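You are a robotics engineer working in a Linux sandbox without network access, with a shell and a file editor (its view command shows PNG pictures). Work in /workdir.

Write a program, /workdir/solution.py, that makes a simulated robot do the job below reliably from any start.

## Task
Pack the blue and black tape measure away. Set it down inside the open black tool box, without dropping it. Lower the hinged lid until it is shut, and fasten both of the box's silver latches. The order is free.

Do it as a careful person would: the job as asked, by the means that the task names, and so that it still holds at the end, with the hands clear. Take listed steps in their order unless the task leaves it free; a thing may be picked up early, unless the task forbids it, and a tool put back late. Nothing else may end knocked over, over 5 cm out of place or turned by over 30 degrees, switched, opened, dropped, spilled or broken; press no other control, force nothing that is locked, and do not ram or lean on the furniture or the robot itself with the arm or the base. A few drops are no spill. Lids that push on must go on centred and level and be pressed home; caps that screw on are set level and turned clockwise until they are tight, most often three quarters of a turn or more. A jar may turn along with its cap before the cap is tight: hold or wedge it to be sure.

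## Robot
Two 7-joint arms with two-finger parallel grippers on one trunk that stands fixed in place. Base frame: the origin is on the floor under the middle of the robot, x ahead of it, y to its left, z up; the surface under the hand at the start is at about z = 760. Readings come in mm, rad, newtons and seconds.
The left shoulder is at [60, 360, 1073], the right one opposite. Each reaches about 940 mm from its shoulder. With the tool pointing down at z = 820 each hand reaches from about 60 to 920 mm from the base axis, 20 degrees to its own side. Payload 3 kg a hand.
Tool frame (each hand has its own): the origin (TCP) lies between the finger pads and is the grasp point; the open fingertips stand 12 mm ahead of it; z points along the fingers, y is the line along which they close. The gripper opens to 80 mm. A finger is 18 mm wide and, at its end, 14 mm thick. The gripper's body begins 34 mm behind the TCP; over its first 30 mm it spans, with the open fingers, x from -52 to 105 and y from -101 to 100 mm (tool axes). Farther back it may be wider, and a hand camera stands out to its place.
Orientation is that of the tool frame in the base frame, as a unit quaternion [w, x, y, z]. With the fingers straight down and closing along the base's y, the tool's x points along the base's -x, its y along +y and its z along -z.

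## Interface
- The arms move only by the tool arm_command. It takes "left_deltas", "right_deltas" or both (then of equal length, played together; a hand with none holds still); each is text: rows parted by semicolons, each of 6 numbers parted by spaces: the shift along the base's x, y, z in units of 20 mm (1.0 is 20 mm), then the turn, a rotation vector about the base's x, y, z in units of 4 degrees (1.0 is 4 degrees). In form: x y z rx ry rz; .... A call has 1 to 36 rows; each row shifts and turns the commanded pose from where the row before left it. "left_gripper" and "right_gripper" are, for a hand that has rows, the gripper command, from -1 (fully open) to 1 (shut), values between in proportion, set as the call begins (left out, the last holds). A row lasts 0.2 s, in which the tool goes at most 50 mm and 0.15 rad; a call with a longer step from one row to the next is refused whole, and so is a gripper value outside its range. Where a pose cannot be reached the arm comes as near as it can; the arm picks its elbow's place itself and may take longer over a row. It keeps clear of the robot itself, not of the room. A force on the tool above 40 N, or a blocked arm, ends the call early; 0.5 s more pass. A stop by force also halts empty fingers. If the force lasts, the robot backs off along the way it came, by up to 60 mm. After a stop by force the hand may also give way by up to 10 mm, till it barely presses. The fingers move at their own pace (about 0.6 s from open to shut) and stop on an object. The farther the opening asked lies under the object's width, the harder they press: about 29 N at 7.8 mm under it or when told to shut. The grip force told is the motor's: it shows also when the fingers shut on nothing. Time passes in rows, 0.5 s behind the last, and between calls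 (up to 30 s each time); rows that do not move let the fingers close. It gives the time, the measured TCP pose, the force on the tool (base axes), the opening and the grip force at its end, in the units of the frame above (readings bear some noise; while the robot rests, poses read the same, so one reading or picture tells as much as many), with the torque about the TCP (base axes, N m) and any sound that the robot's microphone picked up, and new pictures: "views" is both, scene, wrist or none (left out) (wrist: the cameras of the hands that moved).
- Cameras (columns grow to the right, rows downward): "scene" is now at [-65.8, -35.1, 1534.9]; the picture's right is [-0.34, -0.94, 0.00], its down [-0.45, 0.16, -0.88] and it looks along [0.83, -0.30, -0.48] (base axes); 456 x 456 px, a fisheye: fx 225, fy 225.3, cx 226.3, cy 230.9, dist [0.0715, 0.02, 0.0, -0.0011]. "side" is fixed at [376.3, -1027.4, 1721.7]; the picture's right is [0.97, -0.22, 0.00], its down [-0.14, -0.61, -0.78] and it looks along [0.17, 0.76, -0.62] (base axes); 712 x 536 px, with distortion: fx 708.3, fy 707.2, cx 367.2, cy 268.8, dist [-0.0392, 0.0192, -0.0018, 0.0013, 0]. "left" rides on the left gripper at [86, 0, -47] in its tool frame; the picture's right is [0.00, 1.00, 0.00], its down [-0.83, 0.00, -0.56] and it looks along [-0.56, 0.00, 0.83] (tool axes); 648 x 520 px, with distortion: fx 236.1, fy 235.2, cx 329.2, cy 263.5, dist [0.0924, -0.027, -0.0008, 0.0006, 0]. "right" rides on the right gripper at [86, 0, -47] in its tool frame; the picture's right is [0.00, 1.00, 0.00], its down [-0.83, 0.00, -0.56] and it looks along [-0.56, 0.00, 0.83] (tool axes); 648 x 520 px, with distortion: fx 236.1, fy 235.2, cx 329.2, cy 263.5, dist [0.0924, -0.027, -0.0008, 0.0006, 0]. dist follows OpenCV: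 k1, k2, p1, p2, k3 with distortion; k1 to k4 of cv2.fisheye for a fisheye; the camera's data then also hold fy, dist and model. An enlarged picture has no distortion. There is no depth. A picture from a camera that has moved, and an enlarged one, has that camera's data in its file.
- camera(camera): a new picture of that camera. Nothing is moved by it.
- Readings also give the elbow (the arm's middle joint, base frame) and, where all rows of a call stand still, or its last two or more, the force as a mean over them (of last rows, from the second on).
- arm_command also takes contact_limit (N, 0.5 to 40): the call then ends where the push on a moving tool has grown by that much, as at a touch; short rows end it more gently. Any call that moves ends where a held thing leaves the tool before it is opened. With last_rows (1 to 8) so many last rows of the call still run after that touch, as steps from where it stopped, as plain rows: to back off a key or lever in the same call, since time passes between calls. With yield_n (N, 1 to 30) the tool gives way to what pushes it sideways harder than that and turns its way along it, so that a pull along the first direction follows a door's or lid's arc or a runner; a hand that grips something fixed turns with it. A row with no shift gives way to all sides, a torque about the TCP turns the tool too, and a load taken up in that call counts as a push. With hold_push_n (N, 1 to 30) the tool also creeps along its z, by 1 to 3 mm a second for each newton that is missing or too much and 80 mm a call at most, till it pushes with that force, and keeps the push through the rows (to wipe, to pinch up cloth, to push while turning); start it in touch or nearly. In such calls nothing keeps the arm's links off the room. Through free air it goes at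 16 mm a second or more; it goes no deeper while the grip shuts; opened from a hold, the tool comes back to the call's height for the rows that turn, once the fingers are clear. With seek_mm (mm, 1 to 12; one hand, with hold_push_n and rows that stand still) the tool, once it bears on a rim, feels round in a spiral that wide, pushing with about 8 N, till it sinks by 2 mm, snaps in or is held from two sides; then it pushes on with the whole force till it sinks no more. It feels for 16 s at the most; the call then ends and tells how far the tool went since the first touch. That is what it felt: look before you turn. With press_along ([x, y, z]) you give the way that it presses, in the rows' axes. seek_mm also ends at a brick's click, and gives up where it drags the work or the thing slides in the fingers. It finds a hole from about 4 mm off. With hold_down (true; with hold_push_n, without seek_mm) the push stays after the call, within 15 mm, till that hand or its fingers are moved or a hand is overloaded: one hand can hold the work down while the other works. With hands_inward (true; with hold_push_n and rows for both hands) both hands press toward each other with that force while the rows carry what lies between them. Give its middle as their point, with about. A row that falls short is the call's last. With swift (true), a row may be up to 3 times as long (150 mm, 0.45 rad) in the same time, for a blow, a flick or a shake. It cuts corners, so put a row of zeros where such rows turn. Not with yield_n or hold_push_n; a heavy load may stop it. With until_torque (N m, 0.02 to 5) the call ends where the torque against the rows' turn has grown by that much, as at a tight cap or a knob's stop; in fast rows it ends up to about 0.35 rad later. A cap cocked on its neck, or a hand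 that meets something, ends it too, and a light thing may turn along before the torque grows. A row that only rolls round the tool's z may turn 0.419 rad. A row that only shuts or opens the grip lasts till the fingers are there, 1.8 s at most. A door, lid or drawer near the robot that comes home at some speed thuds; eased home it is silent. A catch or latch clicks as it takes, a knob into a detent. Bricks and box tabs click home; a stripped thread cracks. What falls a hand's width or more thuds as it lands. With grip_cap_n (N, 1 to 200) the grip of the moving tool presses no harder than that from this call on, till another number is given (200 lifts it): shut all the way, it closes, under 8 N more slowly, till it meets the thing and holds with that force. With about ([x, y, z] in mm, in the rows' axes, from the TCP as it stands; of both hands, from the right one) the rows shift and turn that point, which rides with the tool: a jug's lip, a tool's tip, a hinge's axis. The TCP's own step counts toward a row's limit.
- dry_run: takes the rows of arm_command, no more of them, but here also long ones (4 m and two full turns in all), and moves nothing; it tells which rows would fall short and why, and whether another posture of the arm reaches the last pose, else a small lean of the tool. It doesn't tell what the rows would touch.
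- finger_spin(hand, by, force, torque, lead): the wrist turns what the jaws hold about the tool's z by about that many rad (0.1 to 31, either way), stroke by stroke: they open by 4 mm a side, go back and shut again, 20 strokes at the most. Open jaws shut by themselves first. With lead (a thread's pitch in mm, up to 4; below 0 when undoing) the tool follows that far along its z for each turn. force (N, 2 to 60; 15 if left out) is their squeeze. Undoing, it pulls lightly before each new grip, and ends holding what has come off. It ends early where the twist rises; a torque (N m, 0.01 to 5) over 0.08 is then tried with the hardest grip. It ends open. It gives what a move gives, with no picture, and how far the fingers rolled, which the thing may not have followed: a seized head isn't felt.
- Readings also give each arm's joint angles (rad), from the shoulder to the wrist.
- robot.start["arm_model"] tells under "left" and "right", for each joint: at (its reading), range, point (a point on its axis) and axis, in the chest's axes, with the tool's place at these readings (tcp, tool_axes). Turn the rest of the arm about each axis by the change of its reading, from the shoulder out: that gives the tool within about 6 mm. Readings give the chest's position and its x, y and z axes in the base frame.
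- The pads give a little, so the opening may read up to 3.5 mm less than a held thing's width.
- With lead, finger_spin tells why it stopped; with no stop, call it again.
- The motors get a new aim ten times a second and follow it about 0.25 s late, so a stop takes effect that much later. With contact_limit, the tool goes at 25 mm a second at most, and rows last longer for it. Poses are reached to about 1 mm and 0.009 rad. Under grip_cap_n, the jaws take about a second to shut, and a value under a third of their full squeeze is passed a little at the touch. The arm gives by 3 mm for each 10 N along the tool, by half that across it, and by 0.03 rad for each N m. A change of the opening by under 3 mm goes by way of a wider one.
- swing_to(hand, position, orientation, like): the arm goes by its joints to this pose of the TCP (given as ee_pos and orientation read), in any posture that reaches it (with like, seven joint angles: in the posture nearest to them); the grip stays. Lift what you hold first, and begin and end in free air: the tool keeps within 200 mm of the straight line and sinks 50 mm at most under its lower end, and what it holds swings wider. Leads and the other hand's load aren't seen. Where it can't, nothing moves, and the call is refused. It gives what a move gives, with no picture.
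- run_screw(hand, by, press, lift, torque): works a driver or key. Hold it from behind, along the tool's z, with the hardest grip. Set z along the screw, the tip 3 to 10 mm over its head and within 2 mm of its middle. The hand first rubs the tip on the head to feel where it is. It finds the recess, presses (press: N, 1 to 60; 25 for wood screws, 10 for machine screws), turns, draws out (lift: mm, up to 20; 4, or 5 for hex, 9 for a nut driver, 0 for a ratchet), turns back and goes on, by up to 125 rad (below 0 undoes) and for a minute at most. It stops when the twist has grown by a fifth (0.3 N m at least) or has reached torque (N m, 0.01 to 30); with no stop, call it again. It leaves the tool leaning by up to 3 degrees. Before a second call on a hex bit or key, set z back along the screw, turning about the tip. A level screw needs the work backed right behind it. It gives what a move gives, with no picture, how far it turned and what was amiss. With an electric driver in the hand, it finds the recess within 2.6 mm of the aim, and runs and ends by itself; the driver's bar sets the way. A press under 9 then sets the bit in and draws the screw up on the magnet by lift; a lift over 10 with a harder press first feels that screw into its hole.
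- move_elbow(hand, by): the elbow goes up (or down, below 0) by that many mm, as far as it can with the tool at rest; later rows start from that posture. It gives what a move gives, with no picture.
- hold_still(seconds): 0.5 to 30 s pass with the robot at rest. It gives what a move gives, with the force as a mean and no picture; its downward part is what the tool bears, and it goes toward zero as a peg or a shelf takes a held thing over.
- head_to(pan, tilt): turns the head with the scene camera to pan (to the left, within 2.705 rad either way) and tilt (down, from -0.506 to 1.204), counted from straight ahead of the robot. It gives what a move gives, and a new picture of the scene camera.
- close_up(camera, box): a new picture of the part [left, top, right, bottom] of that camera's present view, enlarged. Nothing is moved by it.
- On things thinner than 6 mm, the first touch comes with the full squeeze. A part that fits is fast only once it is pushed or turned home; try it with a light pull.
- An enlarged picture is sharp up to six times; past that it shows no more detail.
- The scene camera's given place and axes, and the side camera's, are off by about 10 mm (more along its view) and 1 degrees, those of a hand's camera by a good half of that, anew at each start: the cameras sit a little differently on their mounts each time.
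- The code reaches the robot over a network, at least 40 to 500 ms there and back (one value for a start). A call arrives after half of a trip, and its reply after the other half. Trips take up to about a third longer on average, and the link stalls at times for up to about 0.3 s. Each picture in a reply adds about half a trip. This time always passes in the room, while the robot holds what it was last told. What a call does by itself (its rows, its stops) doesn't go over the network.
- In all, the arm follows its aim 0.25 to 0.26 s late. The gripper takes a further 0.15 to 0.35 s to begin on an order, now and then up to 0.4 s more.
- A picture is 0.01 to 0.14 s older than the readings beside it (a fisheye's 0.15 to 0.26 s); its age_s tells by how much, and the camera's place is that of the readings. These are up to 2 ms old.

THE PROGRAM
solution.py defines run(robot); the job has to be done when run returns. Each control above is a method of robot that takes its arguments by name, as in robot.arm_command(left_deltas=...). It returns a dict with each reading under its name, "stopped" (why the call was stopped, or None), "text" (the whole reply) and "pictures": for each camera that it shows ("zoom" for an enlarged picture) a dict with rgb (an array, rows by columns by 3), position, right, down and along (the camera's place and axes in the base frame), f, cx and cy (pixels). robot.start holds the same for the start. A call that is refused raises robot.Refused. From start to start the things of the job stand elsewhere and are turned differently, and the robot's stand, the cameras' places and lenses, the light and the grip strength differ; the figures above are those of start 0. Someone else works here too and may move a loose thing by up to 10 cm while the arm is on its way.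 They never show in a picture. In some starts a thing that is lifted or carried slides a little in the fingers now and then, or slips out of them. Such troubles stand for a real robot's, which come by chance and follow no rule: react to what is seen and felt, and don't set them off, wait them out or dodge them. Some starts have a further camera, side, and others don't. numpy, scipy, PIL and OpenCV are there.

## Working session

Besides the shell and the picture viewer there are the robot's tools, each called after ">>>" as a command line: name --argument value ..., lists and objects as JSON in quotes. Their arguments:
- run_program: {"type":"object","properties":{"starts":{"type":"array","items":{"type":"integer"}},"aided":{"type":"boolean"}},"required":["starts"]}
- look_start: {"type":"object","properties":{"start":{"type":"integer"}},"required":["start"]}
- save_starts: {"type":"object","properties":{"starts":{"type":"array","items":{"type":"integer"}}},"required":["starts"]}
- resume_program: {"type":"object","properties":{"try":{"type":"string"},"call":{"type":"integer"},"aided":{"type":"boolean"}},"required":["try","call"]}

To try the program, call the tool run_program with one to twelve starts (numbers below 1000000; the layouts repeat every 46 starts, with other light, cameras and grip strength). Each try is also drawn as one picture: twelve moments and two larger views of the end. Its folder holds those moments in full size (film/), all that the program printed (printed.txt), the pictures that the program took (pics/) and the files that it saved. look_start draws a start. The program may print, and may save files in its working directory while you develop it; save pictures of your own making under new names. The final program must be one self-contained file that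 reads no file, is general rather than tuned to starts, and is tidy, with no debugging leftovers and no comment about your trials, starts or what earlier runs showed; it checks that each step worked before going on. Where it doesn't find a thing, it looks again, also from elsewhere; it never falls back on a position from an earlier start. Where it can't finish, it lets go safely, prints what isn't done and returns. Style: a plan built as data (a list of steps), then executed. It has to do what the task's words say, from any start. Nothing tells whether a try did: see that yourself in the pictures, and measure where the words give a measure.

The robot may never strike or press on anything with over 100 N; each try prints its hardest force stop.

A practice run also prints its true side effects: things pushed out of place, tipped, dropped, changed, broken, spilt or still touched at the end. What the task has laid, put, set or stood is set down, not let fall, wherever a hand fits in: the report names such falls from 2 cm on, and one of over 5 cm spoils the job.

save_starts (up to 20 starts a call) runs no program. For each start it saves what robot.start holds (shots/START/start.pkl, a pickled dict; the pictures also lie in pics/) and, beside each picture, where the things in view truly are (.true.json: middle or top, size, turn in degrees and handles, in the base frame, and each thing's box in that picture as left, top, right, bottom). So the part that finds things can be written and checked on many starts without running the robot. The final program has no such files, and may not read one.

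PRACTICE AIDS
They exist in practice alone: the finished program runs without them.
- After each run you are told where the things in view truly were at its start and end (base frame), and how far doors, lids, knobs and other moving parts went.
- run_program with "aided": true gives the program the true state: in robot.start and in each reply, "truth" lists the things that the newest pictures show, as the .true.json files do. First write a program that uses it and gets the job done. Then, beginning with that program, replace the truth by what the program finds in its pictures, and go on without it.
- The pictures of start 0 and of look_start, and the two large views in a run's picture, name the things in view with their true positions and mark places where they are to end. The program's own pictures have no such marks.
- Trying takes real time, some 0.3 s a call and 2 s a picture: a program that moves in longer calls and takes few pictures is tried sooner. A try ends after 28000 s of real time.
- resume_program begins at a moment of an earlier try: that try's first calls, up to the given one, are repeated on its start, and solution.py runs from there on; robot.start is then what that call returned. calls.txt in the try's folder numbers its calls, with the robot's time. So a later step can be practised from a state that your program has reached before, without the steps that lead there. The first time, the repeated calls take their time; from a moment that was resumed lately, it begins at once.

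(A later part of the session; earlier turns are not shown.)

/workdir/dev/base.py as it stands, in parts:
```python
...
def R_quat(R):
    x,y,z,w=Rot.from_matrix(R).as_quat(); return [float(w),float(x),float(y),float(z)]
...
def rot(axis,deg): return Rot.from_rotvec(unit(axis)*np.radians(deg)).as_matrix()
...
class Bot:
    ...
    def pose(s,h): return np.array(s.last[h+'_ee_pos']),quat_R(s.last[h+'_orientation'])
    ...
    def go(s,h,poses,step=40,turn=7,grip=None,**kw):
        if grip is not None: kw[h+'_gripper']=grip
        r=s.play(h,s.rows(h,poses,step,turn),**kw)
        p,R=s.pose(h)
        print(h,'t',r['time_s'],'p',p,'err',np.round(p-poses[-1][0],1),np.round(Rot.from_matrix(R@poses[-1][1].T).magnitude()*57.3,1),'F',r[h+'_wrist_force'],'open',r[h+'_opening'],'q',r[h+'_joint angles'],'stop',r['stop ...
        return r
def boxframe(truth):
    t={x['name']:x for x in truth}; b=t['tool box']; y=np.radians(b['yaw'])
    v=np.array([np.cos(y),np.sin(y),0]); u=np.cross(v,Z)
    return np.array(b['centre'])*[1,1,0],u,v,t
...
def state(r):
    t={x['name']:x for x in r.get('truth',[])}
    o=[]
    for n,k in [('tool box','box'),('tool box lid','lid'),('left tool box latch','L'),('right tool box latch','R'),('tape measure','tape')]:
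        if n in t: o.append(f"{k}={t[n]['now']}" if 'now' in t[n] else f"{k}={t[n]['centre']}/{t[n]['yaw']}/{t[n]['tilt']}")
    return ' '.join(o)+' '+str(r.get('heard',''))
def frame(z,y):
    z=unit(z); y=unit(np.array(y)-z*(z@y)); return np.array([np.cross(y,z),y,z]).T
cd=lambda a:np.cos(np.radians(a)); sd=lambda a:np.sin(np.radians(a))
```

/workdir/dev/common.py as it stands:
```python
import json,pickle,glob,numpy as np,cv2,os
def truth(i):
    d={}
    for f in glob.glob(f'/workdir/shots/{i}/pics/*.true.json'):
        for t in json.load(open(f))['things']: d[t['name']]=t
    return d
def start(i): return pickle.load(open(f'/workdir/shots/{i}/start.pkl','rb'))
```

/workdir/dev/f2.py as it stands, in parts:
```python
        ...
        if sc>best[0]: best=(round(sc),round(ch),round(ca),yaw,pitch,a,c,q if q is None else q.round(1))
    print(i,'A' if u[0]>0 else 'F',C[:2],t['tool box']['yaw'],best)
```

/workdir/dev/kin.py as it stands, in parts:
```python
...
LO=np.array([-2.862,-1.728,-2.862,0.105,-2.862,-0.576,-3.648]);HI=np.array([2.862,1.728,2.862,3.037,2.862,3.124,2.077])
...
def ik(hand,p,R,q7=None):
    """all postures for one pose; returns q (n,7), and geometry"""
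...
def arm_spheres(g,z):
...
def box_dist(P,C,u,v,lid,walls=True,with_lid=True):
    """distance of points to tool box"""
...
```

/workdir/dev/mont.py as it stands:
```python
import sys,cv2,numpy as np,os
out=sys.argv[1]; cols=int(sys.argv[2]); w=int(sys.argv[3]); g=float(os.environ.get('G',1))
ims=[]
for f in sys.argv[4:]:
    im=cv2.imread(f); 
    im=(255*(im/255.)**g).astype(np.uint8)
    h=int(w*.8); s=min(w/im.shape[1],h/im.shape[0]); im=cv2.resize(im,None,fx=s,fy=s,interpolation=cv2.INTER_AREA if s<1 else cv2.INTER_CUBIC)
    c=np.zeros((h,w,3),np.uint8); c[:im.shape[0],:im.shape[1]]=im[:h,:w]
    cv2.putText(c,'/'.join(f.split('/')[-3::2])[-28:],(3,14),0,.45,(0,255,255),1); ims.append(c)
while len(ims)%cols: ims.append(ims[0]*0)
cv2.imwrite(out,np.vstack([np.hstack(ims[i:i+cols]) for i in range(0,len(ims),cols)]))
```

```bash
cd /workdir; R=$(ls -d runs/* | tail -1); head -28 $R/printed.txt | sed 's/ q \[[^]]*\]//; s/tape=[^ ]* [^ ]* [^ ]*//' | cut -c1-200;  G=0.7 python3 dev/mont.py dev/out/a.png 3 520 $(ls $R/pics/*.png | sed -n '7p;10p;13p;18p;22p;$p')
```

```text
left t 5.0 p [ 762.7  374.  1044.8] err [-0.4 -0.2 -0.1] 0.3 F [0.2, -0.1, -0.3] open 80.0 stop None None
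box=[614.0, 155.0, 821.0]/-82.0/0 lid=105.0 L=90.0 R=90.0  
left t 7.1 p [ 693.8  358.6 1059. ] err [0.4 1.5 0.7] 0.5 F [-0.3, -0.1, 0.5] open 80.0 stop None None
80 box=[614.0, 155.0, 821.0]/-82.0/0 lid=84.1 L=90.0 R=90.0  
left t 9.2 p [ 637.5  343.  1045.8] err [ 0.2 -0.3 -1. ] 0.5 F [0.0, 0.7, -0.4] open 80.0 stop None None
60 box=[614.0, 155.0, 821.0]/-82.0/0 lid=58.3 L=90.0 R=90.0  
left t 11.3 p [ 587.4  331.  1016.7] err [-0.8  0.5  0.2] 0.3 F [-0.5, 0.1, -1.8] open 80.0 stop None None
40 box=[614.0, 155.0, 821.0]/-82.0/0 lid=39.5 L=90.0 R=90.0  
left t 13.3 p [551.7 322.6 972. ] err [ 1.3 -1.2  0.3] 0.4 F [-1.6, -0.1, -2.8] open 80.0 stop None None
20 box=[614.0, 155.0, 821.0]/-82.0/0 lid=20.1 L=90.0 R=90.0  
left t 15.4 p [535.4 322.5 939.3] err [-0.1  0.8 -0.2] 0.2 F [2.0, -0.5, -3.1] open 80.0 stop None None
8 box=[614.0, 155.0, 821.0]/-82.0/0 lid=7.9 L=90.0 R=90.0  
left t 16.7 p [528.2 326.4 939.8] err [-0.5  0.6 -0.8] 0.2 F [1.2, 0.3, -2.8] open 80.0 stop None None
-10 box=[614.0, 155.0, 821.0]/-82.0/0 lid=7.0 L=90.0 R=90.0  
left t 17.7 p [528.7 327.5 938. ] err [ 0.4 -1.2  0.4] 0.2 F [-1.7, 0.5, -2.5] open 80.0 stop None None
-7 box=[614.0, 155.0, 821.0]/-83.0/0 lid=6.3 L=90.0 R=90.0  
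left t 19.0 p [528.5 329.7 935.7] err [ 0.6 -2.   3.1] 0.5 F [-4.2, -5.1, 7.9] open 79.1 stop None None
-4 box=[614.0, 155.0, 821.0]/-83.0/0 lid=5.4 L=90.0 R=90.0  
left t 20.2 p [528.5 332.1 935. ] err [ 0.9 -1.6  5.4] 0.4 F [0.5, -10.4, 20.6] open 77.4 stop None None
-2 box=[614.0, 157.0, 822.0]/-83.0/0 lid=5.4 L=90.0 R=90.0  
left t 21.7 p [528.7 333.3 935.4] err [ 1.4 -2.4  7.8] 0.9 F [-3.9, -1.6, 6.3] open 77.1 stop stopped in row 3 (left hand): the force on the tool passed its limit at 43 N (the readings are from after 
0 box=[613.0, 157.0, 821.0]/-83.0/0 lid=5.3 L=90.0 R=90.0  
left t 23.2 p [528.4 334.8 933. ] err [ 1.5 -3.8  6.4] 0.5 F [-2.7, -11.1, 23.1] open 72.4 stop None None
3 box=[613.0, 157.0, 822.0]/-83.0/0 lid=5.3 L=90.0 R=90.0  
left t 26.2 p [525.9 361.8 933.3] err [ 2.8 -3.6  6.7] 1.0 F [-1.7, -2.4, 5.3] open 73.3 stop stopped in row 11 (left hand): the force on the tool passed its limit at 41 N (the readings are from after
30 box=[604.0, 180.0, 821.0]/-85.0/0 lid=5.2 L=90.0 R=90.0  
left t 28.2 p [ 521.8  418.  1124.1] err [-1.3  2.6 -2.5] 0.4 F [0.2, 0.6, -0.7] open 70.9 stop None None
left t 30.7 p [ 411.7  279.3 1031.5] err [-33.2  35.  135.7] 18.5 F [-0.8, 0.3, 0.1] open 0.0 stop None None
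```

View /workdir/dev/out/a.png

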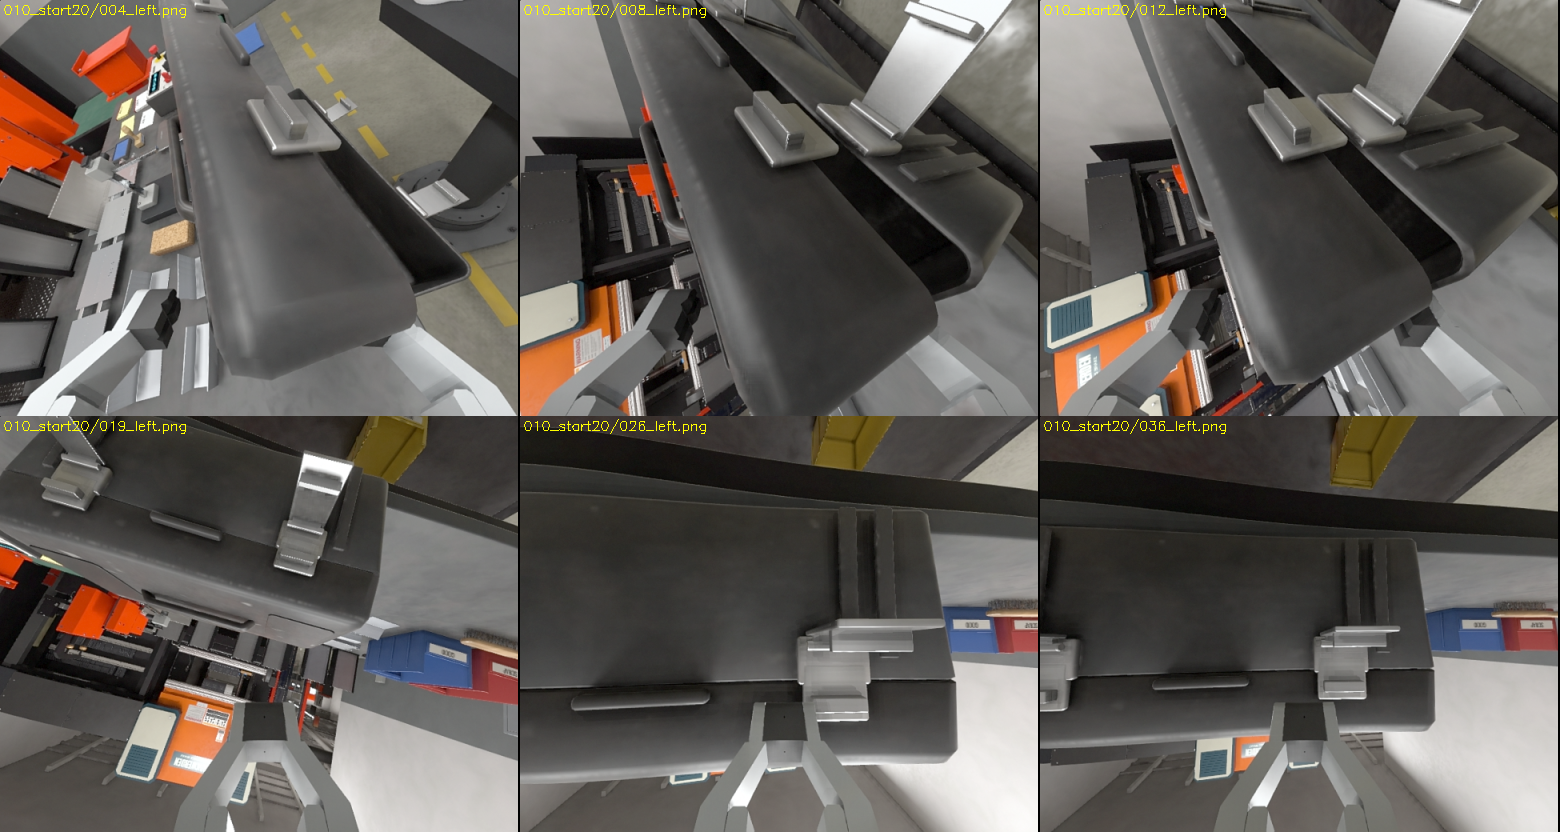

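```bash
cd /workdir/dev; cat > cam.py <<'E'
import numpy as np, cv2
def project(pic,P):
    d=np.asarray(P,float)-pic['position']
    x,y,z=d@np.asarray(pic['right']),d@np.asarray(pic['down']),d@np.asarray(pic['along'])
    k=pic.get('dist'); 
    if pic.get('model')=='fisheye':
        r=np.hypot(x,y)+1e-9; t=np.arctan2(r,z); t2=t*t
        s=t*(1+t2*(k[0]+t2*(k[1]+t2*(k[2]+t2*k[3]))))/r; a,b=x*s,y*s; ok=t<1.3
    else:
        ok=z>1; z=np.where(ok,z,1); a,b=x/z,y/z; r2=a*a+b*b
        if k is not None:
            ok&=r2<3.2; g=1+r2*(k[0]+r2*(k[1]+r2*k[4]))
            a,b=a*g+2*k[2]*a*b+k[3]*(r2+2*a*a),b*g+k[2]*(r2+2*b*b)+2*k[3]*a*b
    uv=np.stack([pic['f']*a+pic['cx'],pic.get('fy',pic['f'])*b+pic['cy']],-1)
    return np.where(ok[...,None],uv,-1e4)
def ortho(pic,z,x0,x1,y0,y1,res):
    X,Y=np.meshgrid(np.arange(x1,x0,-res),np.arange(y1,y0,-res),indexing='ij')
    uv=project(pic,np.stack([X,Y,X*0+z],-1)).astype(np.float32)
    return cv2.remap(pic['rgb'],uv[...,0],uv[...,1],cv2.INTER_LINEAR)
E
python3 - <<'E'
from common import *; from cam import *
ims=[]; res=[]
ref=None
for i in range(46):
    s=start(i); t=truth(i)
    a=ortho(s['pictures']['right'],760,350,1250,-1000,1000,2.); b=ortho(s['pictures']['left'],760,350,1250,-1000,1000,2.)
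    o=a.copy(); k=int((1000-t['tool box']['centre'][1])/2); o[:,:k]=b[:,:k]
    g=cv2.cvtColor(o,cv2.COLOR_RGB2GRAY)
    if ref is None: ref=g[70:230,650:900].copy()
    m=cv2.matchTemplate(g,ref,cv2.TM_CCOEFF_NORMED); _,sc,_,(c,r)=cv2.minMaxLoc(m)
    dx,dy=-(r-70)*2,-(c-650)*2
    b_=t['tool box']; tp=t['tape measure']['centre']
    print(i,'A' if b_['yaw']>0 else 'F','shift',dx,dy,round(sc,2),'box',b_['centre'][:2],'in room',b_['centre'][0]-dx,b_['centre'][1]-dy,b_['yaw'],'tape',tp[0]-dx,tp[1]-dy)
    if i in (0,21,18,25):
        o=(255*(o/255.)**.7).astype(np.uint8)
        for x in range(400,1250,100): cv2.putText(o,str(x),(0,(1250-x)//2+4),0,.4,(255,255,0)); cv2.line(o,(30,(1250-x)//2),(40,(1250-x)//2),(255,255,0))
        for y in range(-900,1000,200): cv2.putText(o,str(y),((1000-y)//2,12),0,.4,(255,255,0)); cv2.line(o,((1000-y)//2,0),((1000-y)//2,20),(255,255,0))
        ims.append(o[:,:,::-1])
cv2.imwrite('out/a.png',np.vstack([np.hstack(ims[:2]),np.hstack(ims[2:])]))
E
```

```text
0 F shift 0 0 1.0 box [749.0, 85.0] in room 749.0 85.0 -88.0 tape 712.0 -370.0
1 A shift -12 4 0.88 box [677.0, 40.0] in room 689.0 36.0 81.0 tape 731.0 -474.0
2 F shift 108 -42 0.78 box [778.0, 229.0] in room 670.0 271.0 -98.0 tape 612.0 4.0
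3 A shift 14 10 0.94 box [703.0, 10.0] in room 689.0 0.0 88.0 tape 755.0 -266.0
4 F shift 24 36 0.77 box [692.0, 156.0] in room 668.0 120.0 -81.0 tape 631.0 -468.0
5 F shift 74 -12 0.91 box [714.0, 65.0] in room 640.0 77.0 -92.0 tape 788.0 -304.0
6 F shift 36 -26 0.86 box [686.0, -143.0] in room 650.0 -117.0 -71.0 tape 676.0 -527.0
7 A shift -38 -6 0.92 box [604.0, 0.0] in room 642.0 6.0 92.0 tape 608.0 -360.0
8 F shift 34 12 0.79 box [761.0, 118.0] in room 727.0 106.0 -93.0 tape 611.0 -435.0
9 F shift 56 8 0.62 box [750.0, 50.0] in room 694.0 42.0 -90.0 tape 610.0 -466.0
10 A shift 24 6 0.88 box [685.0, 157.0] in room 661.0 151.0 103.0 tape 788.0 -387.0
11 F shift 24 -48 0.87 box [700.0, 0.0] in room 676.0 48.0 -90.0 tape 709.0 -319.0
12 A shift 36 30 0.83 box [736.0, 198.0] in room 700.0 168.0 80.0 tape 638.0 -311.0
13 F shift 18 -2 0.96 box [684.0, 64.0] in room 666.0 66.0 -72.0 tape 594.0 -264.0
14 A shift 28 20 0.83 box [696.0, 233.0] in room 668.0 213.0 98.0 tape 723.0 -394.0
15 A shift 50 26 0.78 box [705.0, 173.0] in room 655.0 147.0 88.0 tape 640.0 -304.0
16 F shift 24 -74 0.84 box [690.0, 114.0] in room 666.0 188.0 -100.0 tape 581.0 -74.0
17 F shift 104 -20 0.81 box [740.0, 19.0] in room 636.0 39.0 -91.0 tape 756.0 -258.0
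18 A shift 36 -72 0.84 box [742.0, 37.0] in room 706.0 109.0 83.0 tape 594.0 -237.0
19 F shift 24 -12 0.89 box [706.0, 93.0] in room 682.0 105.0 -86.0 tape 717.0 -328.0
20 F shift -26 20 0.84 box [614.0, 155.0] in room 640.0 135.0 -82.0 tape 779.0 -288.0
21 A shift 46 -34 0.81 box [753.0, 239.0] in room 707.0 273.0 91.0 tape 699.0 -377.0
22 F shift 64 20 0.9 box [781.0, 43.0] in room 717.0 23.0 -93.0 tape 652.0 -313.0
23 A shift 18 50 0.93 box [711.0, 110.0] in room 693.0 60.0 89.0 tape 702.0 -398.0
24 F shift 78 24 0.84 box [768.0, 151.0] in room 690.0 127.0 -78.0 tape 700.0 -169.0
25 F shift 66 26 0.79 box [803.0, 289.0] in room 737.0 263.0 -95.0 tape 673.0 -163.0
26 A shift 16 -76 0.88 box [674.0, 229.0] in room 658.0 305.0 103.0 tape 661.0 -484.0
27 A shift 14 40 0.9 box [681.0, 156.0] in room 667.0 116.0 85.0 tape 673.0 -214.0
28 A shift 24 50 0.88 box [737.0, 204.0] in room 713.0 154.0 90.0 tape 759.0 -452.0
29 A shift 30 -50 0.93 box [678.0, -50.0] in room 648.0 0.0 97.0 tape 585.0 -397.0
30 A shift 48 -52 0.76 box [718.0, 235.0] in room 670.0 287.0 94.0 tape 677.0 -441.0
31 A shift 20 54 0.82 box [661.0, 52.0] in room 641.0 -2.0 97.0 tape 787.0 -476.0
32 F shift 36 46 0.84 box [725.0, 178.0] in room 689.0 132.0 -103.0 tape 742.0 -243.0
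33 A shift 26 -10 0.84 box [681.0, 103.0] in room 655.0 113.0 81.0 tape 793.0 -364.0
34 F shift 20 0 0.91 box [700.0, 50.0] in room 680.0 50.0 -90.0 tape 641.0 -205.0
35 F shift 22 70 0.81 box [650.0, -3.0] in room 628.0 -73.0 -89.0 tape 719.0 -324.0
36 F shift 34 16 0.82 box [657.0, 191.0] in room 623.0 175.0 -92.0 tape 700.0 -459.0
37 F shift 90 44 0.85 box [790.0, 52.0] in room 700.0 8.0 -93.0 tape 667.0 -312.0
38 A shift 62 -34 0.92 box [726.0, -45.0] in room 664.0 -11.0 80.0 tape 679.0 -403.0
39 F shift 60 4 0.96 box [726.0, -3.0] in room 666.0 -7.0 -103.0 tape 792.0 -262.0
40 A shift 26 -6 0.88 box [706.0, 204.0] in room 680.0 210.0 93.0 tape 737.0 -281.0
41 A shift 26 -6 0.89 box [698.0, 97.0] in room 672.0 103.0 69.0 tape 740.0 -240.0
42 F shift 94 -76 0.8 box [777.0, 37.0] in room 683.0 113.0 -95.0 tape 757.0 -249.0
43 F shift 62 -54 0.92 box [718.0, 35.0] in room 656.0 89.0 -81.0 tape 721.0 -209.0
44 A shift 22 -46 0.71 box [682.0, -136.0] in room 660.0 -90.0 76.0 tape 716.0 -450.0
45 F shift 24 54 0.87 box [705.0, -37.0] in room 681.0 -91.0 -95.0 tape 795.0 -449.0
```

View /workdir/dev/out/a.png

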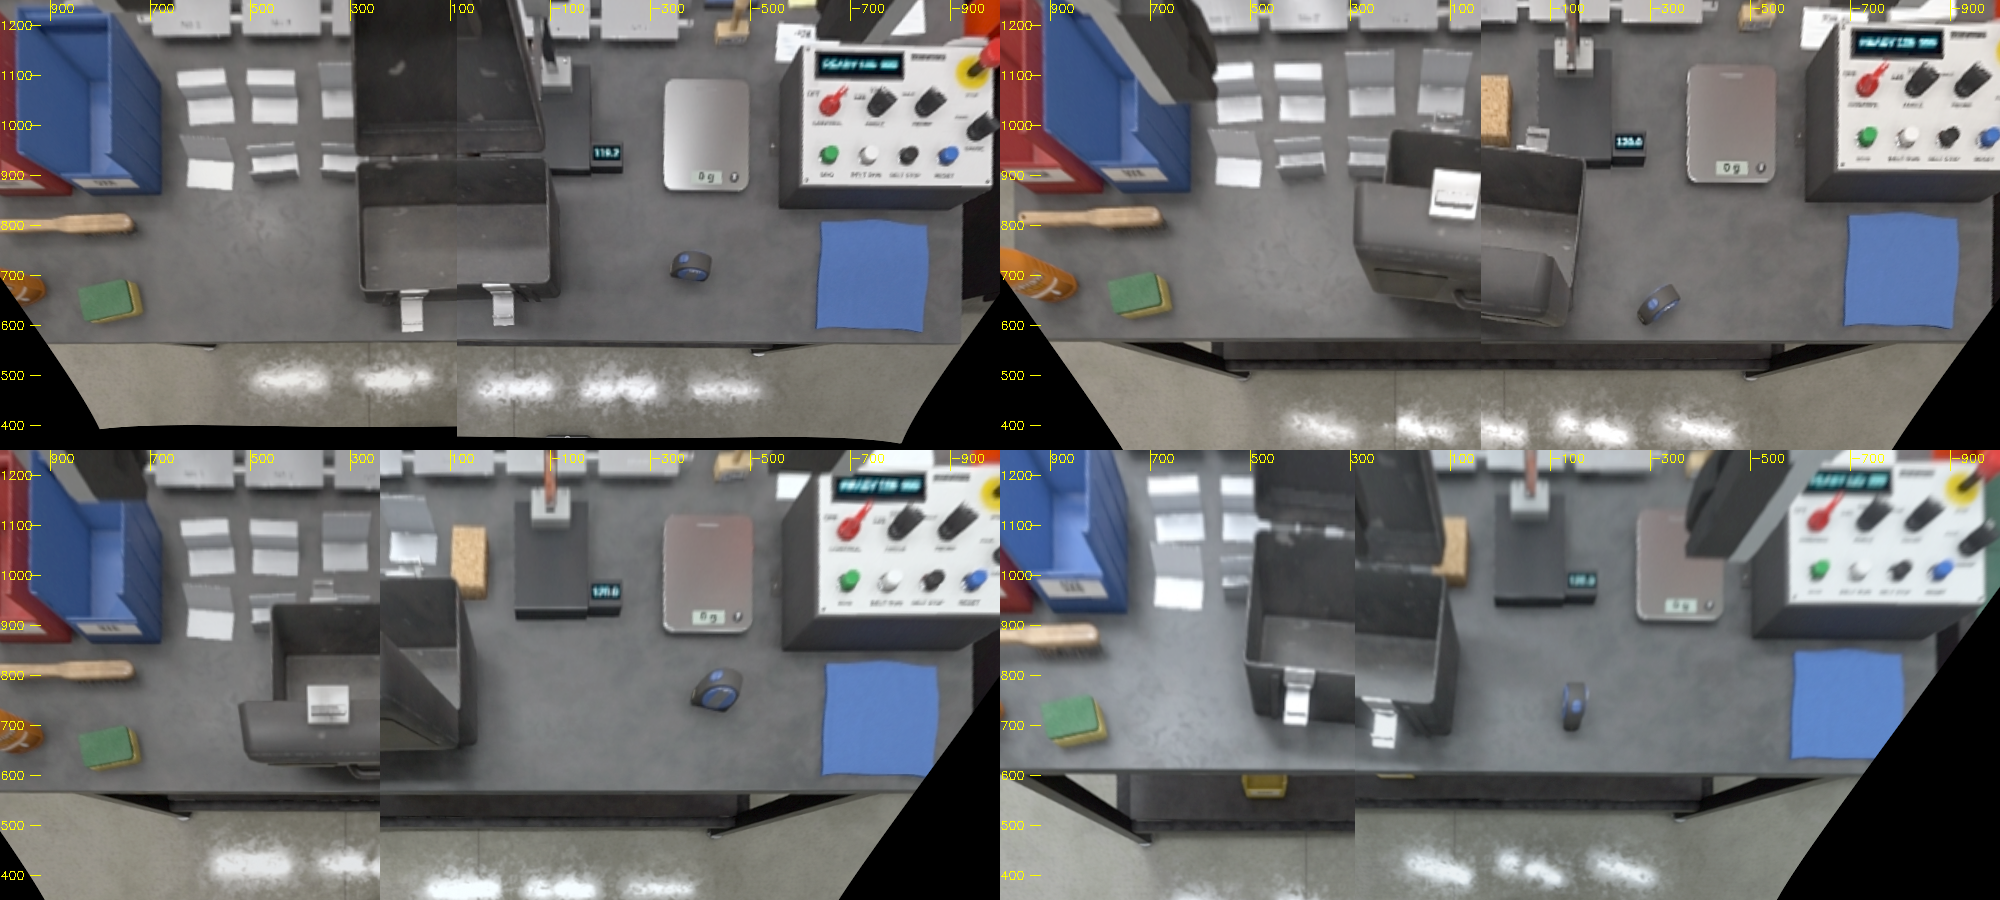

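```bash
cd /workdir; cat > dev/lib.py <<'E'
def pick_q(hand,p,R,box=None,lid=105):
    q,g=ik(hand,p,R)
    if not len(q): return None
    m=np.minimum(q-LO,HI-q).min(1)
    c=-np.minimum(m,.5)*4+np.maximum(.5-q[:,5],0)*6-(g['E'][:,2]-1073)/300+0.1*np.abs(q[:,[0,2,4]]).sum(1)
    if box is not None:
        A,r=arm_spheres(g,R[:,2]); ca=(box_dist(A,*box,lid)-r).min(1); c+=np.maximum(50-ca,0)/10
    return q[c.argmin()]
def swing(b,h,p,R,box=None,lid=105):
    q=pick_q(h,p,R,box,lid)
    t=b.last['time_s']
    b.last=r=b.r.swing_to(hand=h,position=[float(x) for x in p],orientation=R_quat(R),like=[float(x) for x in q])
    print('swing',h,round(r['time_s']-t,1),'want',q.round(2),'got',r[h+'_joint angles'],'err',(b.pose(h)[0]-p).round(1),r['stopped'])
E
mk(){ (cat dev/base.py; sed '/^from base/d; /^if __name__/,$d' dev/kin.py; cat dev/lib.py; cat) > solution.py; }; declare -f mk > dev/mk.sh
mk <<'E'
def run(robot):
    b=Bot(robot)
    C,u,v,t=boxframe([dict(name='tool box',centre=[614,155,821],yaw=-82)])
    P=lambda a,c,z:C+a*u+c*v+z*Z
    h='right'
    for c in (112,-112):
        R=frame(-u*cd(55)-Z*sd(55),-v)
        tip=R@np.array([-9,0,12])
        swing(b,h,P(200,c,1000),R)
        b.go(h,[(P(200,c,840)-tip,R),(P(150,c,840)-tip,R),(P(150,c,880)-tip,R),(P(140,c,895)-tip,R)],grip=1,views='wrist',step=15)
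        for a in ([134,131,128,126,124,122,120,118,116] if c>0 else [120]):
            r=b.go(h,[(P(a,c,(897 if c>0 else 905))-tip,R)]*4,step=2,views='wrist'); print(a,state(r),r[h+'_mean force'])
        r=b.go(h,[(P(170,c,900)-tip,R),(P(200,c,1000),R)],views='wrist'); print(state(r))
E
cat runs/009_start20/calls.txt | tail -2
```

```text
13 24.7 s arm_command
14 26.5 s arm_command
```

>>> resume_program --try "runs/009_start20" --call 14 --aided true

```text
start 20: the program ran to its end; ended at 63 s after 16 calls; force stops 0; side effects: none; picture: runs/011_start20/film.png
truly, at the start (base frame, mm): tape measure middle [753.0, -268.0, 793.0], turned 59.0 degrees; tool box middle [614.0, 155.0, 821.0], turned -82.0 degrees; tool box lid middle [787.0, 178.0, 978.0], turned to 105.0 degrees (shut 0.0, open 105.0); left tool box latch middle [466.0, 248.0, 855.0], turned to 90.0 degrees (shut 0.0, open 90.0); right tool box latch middle [495.0, 26.0, 855.0], turned to 90.0 degrees (shut 0.0, open 90.0)
truly, at the end (base frame, mm): tape measure middle [753.0, -268.0, 793.0], turned 59.0 degrees; tool box middle [623.0, 158.0, 821.0], turned -82.0 degrees; tool box lid middle [620.0, 158.0, 926.0], turned to -0.0 degrees (shut 0.0, open 105.0); left tool box latch middle [486.0, 251.0, 883.0], turned to 9.4 degrees (shut 0.0, open 90.0); right tool box latch middle [522.0, 30.0, 884.0], turned to 0.0 degrees (shut 0.0, open 90.0)
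truly, parts that move: tool box lid turns from 0 (shut) to 105 (open) degrees: 105 at the start, -0 to 105 on the way, -0 at the end; left tool box latch turns from 0 (shut) to 90 (open) degrees: 90 at the start, 9.4 to 90 on the way, 9.4 at the end; right tool box latch turns from 0 (shut) to 90 (open) degrees: 90 at the start, 0 to 90 on the way, 0 at the end
3.0, -268.0, 793.0]/59.0/1  [0.26, -0.05, 0.07]
right t 41.8 p [492.3  24.7 902.1] err [-0.4 -0.1  0.4] 0.2 F [-0.9, 0.3, 0.6] open 0.0 q [1.604, 0.419, -0.929, 2.349, -0.85, 0.042, 1.508] stop None None
124 box=[621.0, 158.0, 821.0]/-81.0/0 lid=-0.0 L=90.0 R=16.9 tape=[753.0, -268.0, 793.0]/59.0/1  [-0.49, -0.04, -0.21]
right t 43.5 p [494.7  24.8 901.8] err [ 0.  -0.3  0.1] 0.5 F [-1.0, 0.2, -0.8] open 0.0 q [1.569, 0.408, -0.892, 2.342, -0.833, 0.063, 1.477] stop None None
122 box=[621.0, 158.0, 821.0]/-81.0/0 lid=-0.0 L=90.0 R=13.7 tape=[753.0, -268.0, 793.0]/59.0/1  [0.11, 0.1, -0.07]
right t 45.1 p [496.8  25.7 901.5] err [ 0.2  0.3 -0.2] 0.4 F [0.7, 0.2, 0.4] open 0.0 q [1.559, 0.414, -0.885, 2.337, -0.827, 0.052, 1.475] stop None None
120 box=[621.0, 158.0, 821.0]/-81.0/0 lid=-0.0 L=90.0 R=10.5 tape=[753.0, -268.0, 793.0]/59.0/1  [0.13, 0.39, 0.16]
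right t 46.6 p [499.3  25.8 900.8] err [ 0.7  0.1 -0.9] 0.2 F [0.1, -0.1, -0.6] open 0.0 q [1.567, 0.429, -0.899, 2.332, -0.834, 0.04, 1.487] stop None None
118 box=[621.0, 158.0, 821.0]/-81.0/0 lid=-0.0 L=90.0 R=0.1 tape=[753.0, -268.0, 793.0]/59.0/1 click [0.13, -0.06, 0.26]
right t 48.1 p [500.8  25.5 902.1] err [ 0.2 -0.5  0.4] 0.2 F [0.2, 0.1, -0.6] open 0.0 q [1.562, 0.426, -0.895, 2.33, -0.833, 0.044, 1.482] stop None None
116 box=[621.0, 158.0, 821.0]/-81.0/0 lid=-0.0 L=90.0 R=0.1 tape=[753.0, -268.0, 793.0]/59.0/1  [-0.18, 0.16, -0.13]
right t 49.8 p [ 429.4   16.9 1000.2] err [-2.1  0.6  0.2] 0.2 F [-0.7, 0.3, -1.4] open 0.0 q [2.004, -0.195, -1.171, 2.452, -1.196, 0.578, 1.641] stop None None
box=[621.0, 158.0, 821.0]/-81.0/0 lid=-0.0 L=90.0 R=0.1 tape=[753.0, -268.0, 793.0]/59.0/1 
swing right 2.8 want [ 1.13  0.37  0.    1.85 -0.81  0.73  1.56] got [1.124, 0.374, 0.005, 1.852, -0.817, 0.728, 1.56] err [-0.1 -0.3  0.5] None
right t 57.2 p [446.2 244.4 899. ] err [ 0.5 -0.  -0.7] 0.5 F [-0.6, 0.5, -0.4] open 0.0 q [1.079, 0.606, -0.033, 1.752, -0.906, 0.578, 1.642] stop None None
right t 60.8 p [464.7 246.4 909.2] err [-0.8 -0.8 -0.5] 0.3 F [0.6, 0.4, -0.1] open 0.0 q [1.058, 0.616, -0.033, 1.712, -0.89, 0.586, 1.599] stop None None
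120 box=[623.0, 158.0, 821.0]/-82.0/0 lid=-0.0 L=9.4 R=0.0 tape=[753.0, -268.0, 793.0]/59.0/1  [0.01, -0.01, -0.16]
right t 62.5 p [ 399.3  238.6 1000.3] err [-1.1  0.5  0.3] 0.5 F [0.1, -0.5, -1.0] open 0.0 q [1.114, 0.375, 0.023, 1.845, -0.817, 0.744, 1.567] stop None None
box=[623.0, 158.0, 821.0]/-82.0/0 lid=-0.0 L=9.4 R=0.0 tape=[753.0, -268.0, 793.0]/59.0/1
```

```bash
cd /workdir; R=$(ls -d runs/* | tail -1); head -16 $R/printed.txt | sed 's/tape=[^ ]* [^ ]* [^ ]*//' | cut -c1-200
```

```text
swing right 2.6 want [ 1.62 -0.11 -0.81  2.46 -1.1   0.49  1.59] got [1.587, -0.105, -0.773, 2.463, -1.103, 0.49, 1.597] err [-0.4  0.3  0.3] None
right t 33.4 p [478.4  22.3 900.5] err [ 1.6 -0.3  0.8] 0.2 F [-0.8, 0.2, 0.3] open 0.0 q [1.656, 0.403, -0.963, 2.381, -0.869, 0.045, 1.538] stop None None
right t 35.3 p [482.8  23.7 900.3] err [ 0.   0.2 -1.4] 0.1 F [0.1, -0.3, 0.0] open 0.0 q [1.653, 0.419, -0.965, 2.37, -0.871, 0.037, 1.541] stop None None
134 box=[621.0, 158.0, 821.0]/-81.0/0 lid=-0.0 L=90.0 R=29.3   [-0.18, 0.03, -0.01]
right t 36.9 p [485.3  23.7 901.8] err [-0.4 -0.2  0.1] 0.1 F [-0.2, 0.2, 0.0] open 0.0 q [1.641, 0.415, -0.956, 2.365, -0.866, 0.04, 1.531] stop None None
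131 box=[621.0, 158.0, 821.0]/-81.0/0 lid=-0.0 L=90.0 R=25.9   [-0.36, 0.18, 0.01]
right t 38.6 p [489.   24.4 901.9] err [0.3 0.1 0.2] 0.7 F [-0.8, 0.4, 0.1] open 0.0 q [1.597, 0.405, -0.918, 2.358, -0.85, 0.044, 1.496] stop None None
128 box=[621.0, 158.0, 821.0]/-81.0/0 lid=-0.0 L=90.0 R=21.4   [0.03, 0.27, -0.11]
right t 40.1 p [490.   24.3 902. ] err [-0.7 -0.3  0.3] 0.2 F [-0.1, 0.0, -1.0] open 0.0 q [1.616, 0.417, -0.937, 2.354, -0.855, 0.042, 1.517] stop None None
126 box=[621.0, 158.0, 821.0]/-81.0/0 lid=-0.0 L=90.0 R=19.9   [0.26, -0.05, 0.07]
right t 41.8 p [492.3  24.7 902.1] err [-0.4 -0.1  0.4] 0.2 F [-0.9, 0.3, 0.6] open 0.0 q [1.604, 0.419, -0.929, 2.349, -0.85, 0.042, 1.508] stop None None
124 box=[621.0, 158.0, 821.0]/-81.0/0 lid=-0.0 L=90.0 R=16.9   [-0.49, -0.04, -0.21]
right t 43.5 p [494.7  24.8 901.8] err [ 0.  -0.3  0.1] 0.5 F [-1.0, 0.2, -0.8] open 0.0 q [1.569, 0.408, -0.892, 2.342, -0.833, 0.063, 1.477] stop None None
122 box=[621.0, 158.0, 821.0]/-81.0/0 lid=-0.0 L=90.0 R=13.7   [0.11, 0.1, -0.07]
right t 45.1 p [496.8  25.7 901.5] err [ 0.2  0.3 -0.2] 0.4 F [0.7, 0.2, 0.4] open 0.0 q [1.559, 0.414, -0.885, 2.337, -0.827, 0.052, 1.475] stop None None
120 box=[621.0, 158.0, 821.0]/-81.0/0 lid=-0.0 L=90.0 R=10.5   [0.13, 0.39, 0.16]
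```

```bash
cd /workdir; ls runs/011_start20/film runs/011_start20/pics/*.png | tr '\n' ' '; cat runs/011_start20/calls.txt | head -20 | tr '\n' ';'; G=0.7 python3 dev/mont.py dev/out/a.png 3 520 $(ls runs/011_start20/pics/*right.png | sed -n '1p;2p;9p;10p;12p;13p')
```

```text
runs/011_start20/pics/022_right.png runs/011_start20/pics/023_right.png runs/011_start20/pics/025_right.png runs/011_start20/pics/026_right.png runs/011_start20/pics/027_right.png runs/011_start20/pics/028_right.png runs/011_start20/pics/030_right.png runs/011_start20/pics/031_right.png runs/011_start20/pics/032_right.png runs/011_start20/pics/033_right.png runs/011_start20/pics/035_right.png runs/011_start20/pics/037_right.png runs/011_start20/pics/039_right.png runs/011_start20/pics/040_right.png  runs/011_start20/film: 00_0s.png 01_5s.png 02_11s.png 03_16s.png 04_22s.png 05_29s.png 06_35s.png 07_42s.png 08_48s.png 09_57s.png 10_63s.png 11_63s.png 1 5.0 s arm_command;2 7.0 s arm_command;3 9.1 s arm_command;4 11.2 s arm_command;5 13.2 s arm_command;6 15.2 s arm_command;7 16.5 s arm_command;8 17.5 s arm_command;9 18.7 s arm_command;10 19.8 s arm_command;11 20.9 s arm_command;12 21.7 s arm_command;13 24.3 s arm_command;14 26.2 s arm_command;15 28.8 s swing_to;16 33.4 s arm_command;17 35.3 s arm_command;18 36.9 s arm_command;19 38.6 s arm_command;20 40.1 s arm_command;
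```

View /workdir/dev/out/a.png

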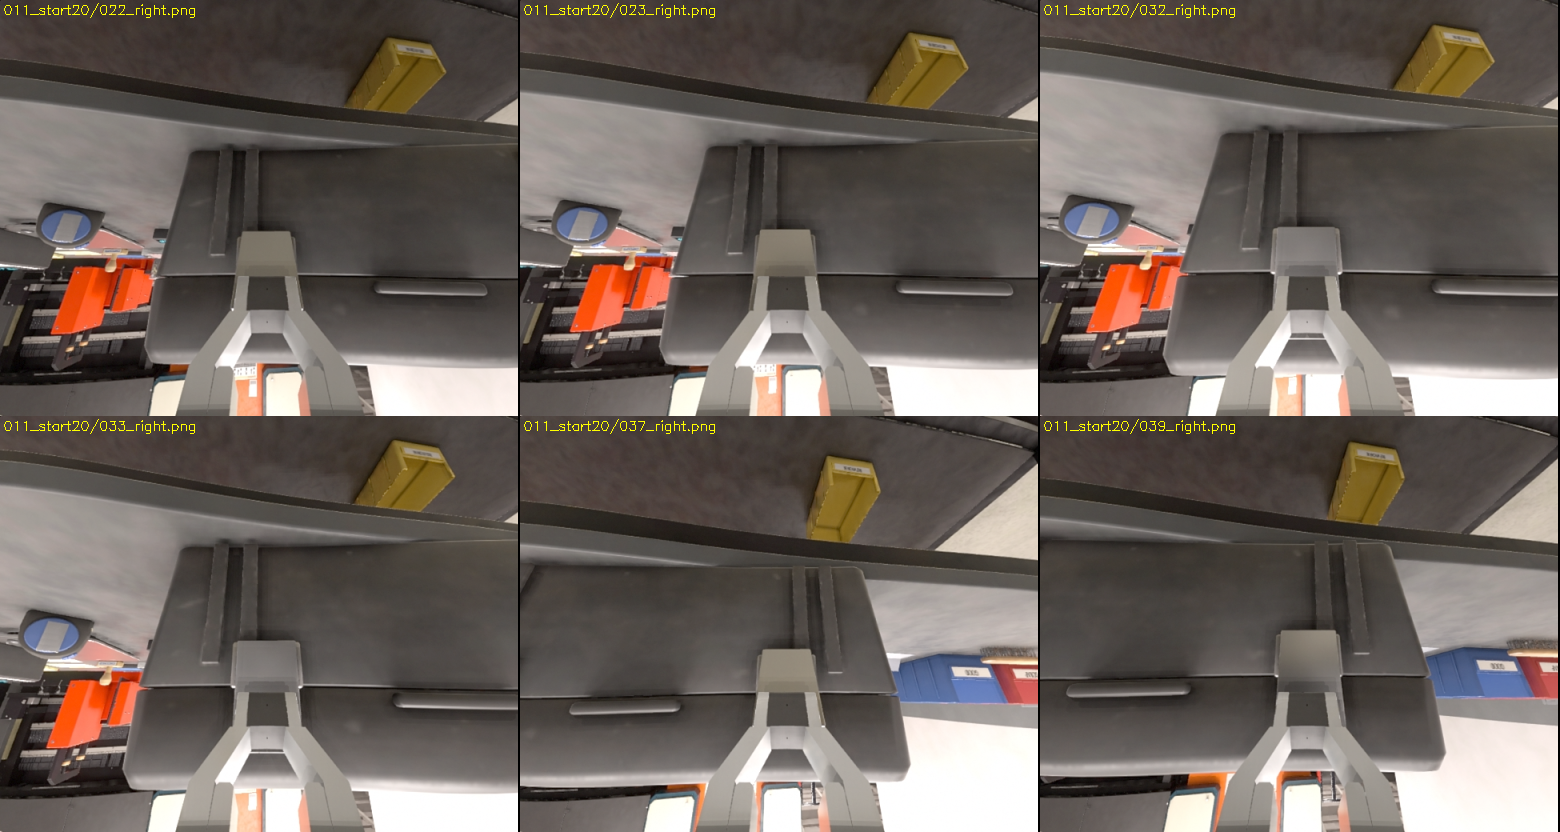

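```bash
cd /workdir; . dev/mk.sh; mk <<'E'
def run(robot):
    b=Bot(robot)
    C,u,v,t=boxframe(robot.start['truth']); h='right'
    y0=np.degrees(np.arctan2(u[1],u[0]))
    def wr(C,yaw,twist,z,tau=25):
        u=np.array([cd(yaw),sd(yaw),0]); v=np.cross(Z,u)
        R=rot(Z,twist)@frame(-Z*cd(tau)+v*sd(tau),-u)
        return C-198*v+z*Z,R
    swing(b,h,*wr(C,y0,35,1000),(C,u,v))
    r=b.go(h,[wr(C,y0,35,900),wr(C,y0,35,876)],step=15,views='wrist'); print(state(r))
    for tw in (25,20,16,12):
        r=b.go(h,[wr(C,y0,tw,876)],turn=1.5,views='wrist'); print(tw,state(r),r[h+'_ft_torque'])
    C1=np.array([680,C[1],0])
    f=lambda s:wr(C+(C1-C)*min(1,s*2.2),y0+(-90-y0)*s,12,876)
    for k in range(6):
        r=b.go(h,[f((k+j/8)/6) for j in range(1,9)],views='wrist'); print(k,state(r),r[h+'_ft_torque'])
    r=b.go(h,[wr(C1,-90,35,876),wr(C1,-90,35,1000)],turn=3,step=20,views='both'); print(state(r))
E
```

```text
(no output)
```

>>> run_program --starts '[21]' --aided true

```text
start 21: the program crashed; ended at 0 s after 0 calls; force stops 0; side effects: none; picture: runs/012_start21/film.png
truly, at the start (base frame, mm): tape measure middle [745.0, -411.0, 793.0], turned 77.0 degrees; tool box middle [753.0, 239.0, 821.0], turned 91.0 degrees; tool box lid middle [578.0, 236.0, 978.0], turned to 105.0 degrees (shut 0.0, open 105.0); left tool box latch middle [890.0, 129.0, 855.0], turned to 90.0 degrees (shut 0.0, open 90.0); right tool box latch middle [886.0, 353.0, 855.0], turned to 90.0 degrees (shut 0.0, open 90.0)
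truly, at the end (base frame, mm): tape measure middle [745.0, -411.0, 793.0], turned 77.0 degrees; tool box middle [753.0, 239.0, 821.0], turned 91.0 degrees; tool box lid middle [578.0, 236.0, 978.0], turned to 105.0 degrees (shut 0.0, open 105.0); left tool box latch middle [890.0, 129.0, 855.0], turned to 90.0 degrees (shut 0.0, open 90.0); right tool box latch middle [886.0, 353.0, 855.0], turned to 90.0 degrees (shut 0.0, open 90.0)
truly, parts that move: tool box lid turns from 0 (shut) to 105 (open) degrees: 105 at the start, 105 to 105 on the way, 105 at the end; left tool box latch turns from 0 (shut) to 90 (open) degrees: 90 at the start, 90 to 90 on the way, 90 at the end; right tool box latch turns from 0 (shut) to 90 (open) degrees: 90 at the start, 90 to 90 on the way, 90 at the end
Traceback (most recent call last):
  File "solution.py", line 150, in run
    swing(b,h,*wr(C,y0,35,1000),(C,u,v))
    ~~~~~^^^^^^^^^^^^^^^^^^^^^^^^^^^^^^^
  File "solution.py", line 140, in swing
    b.last=r=b.r.swing_to(hand=h,position=[float(x) for x in p],orientation=R_quat(R),like=[float(x) for x in q])
                                                                                                              ^
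TypeError: 'NoneType' object is not iterable
```

```bash
cd /workdir; R=$(ls -d runs/* | tail -1); head -14 $R/printed.txt | sed 's/tape=[^ ]* [^ ]* [^ ]*//' | cut -c1-200;  G=0.7 python3 dev/mont.py dev/out/a.png 3 520 $(ls $R/pics/*.png | sed -n '5p;9p;12p;15,19p' | tail -6)
```

```text
Traceback (most recent call last):
  File "solution.py", line 150, in run
    swing(b,h,*wr(C,y0,35,1000),(C,u,v))
    ~~~~~^^^^^^^^^^^^^^^^^^^^^^^^^^^^^^^
  File "solution.py", line 140, in swing
    b.last=r=b.r.swing_to(hand=h,position=[float(x) for x in p],orientation=R_quat(R),like=[float(x) for x in q])
                                                                                                              ^
TypeError: 'NoneType' object is not iterableTraceback (most recent call last):
  File "/workdir/dev/mont.py", line 11, in <module>
    cv2.imwrite(out,np.vstack([np.hstack(ims[i:i+cols]) for i in range(0,len(ims),cols)]))
                    ~~~~~~~~~^^^^^^^^^^^^^^^^^^^^^^^^^^^^^^^^^^^^^^^^^^^^^^^^^^^^^^^^^^^^
    return _nx.concatenate(arrs, 0, dtype=dtype, casting=casting)
           ~~~~~~~~~~~~~~~^^^^^^^^^^^^^^^^^^^^^^^^^^^^^^^^^^^^^^^
ValueError: need at least one array to concatenate
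```

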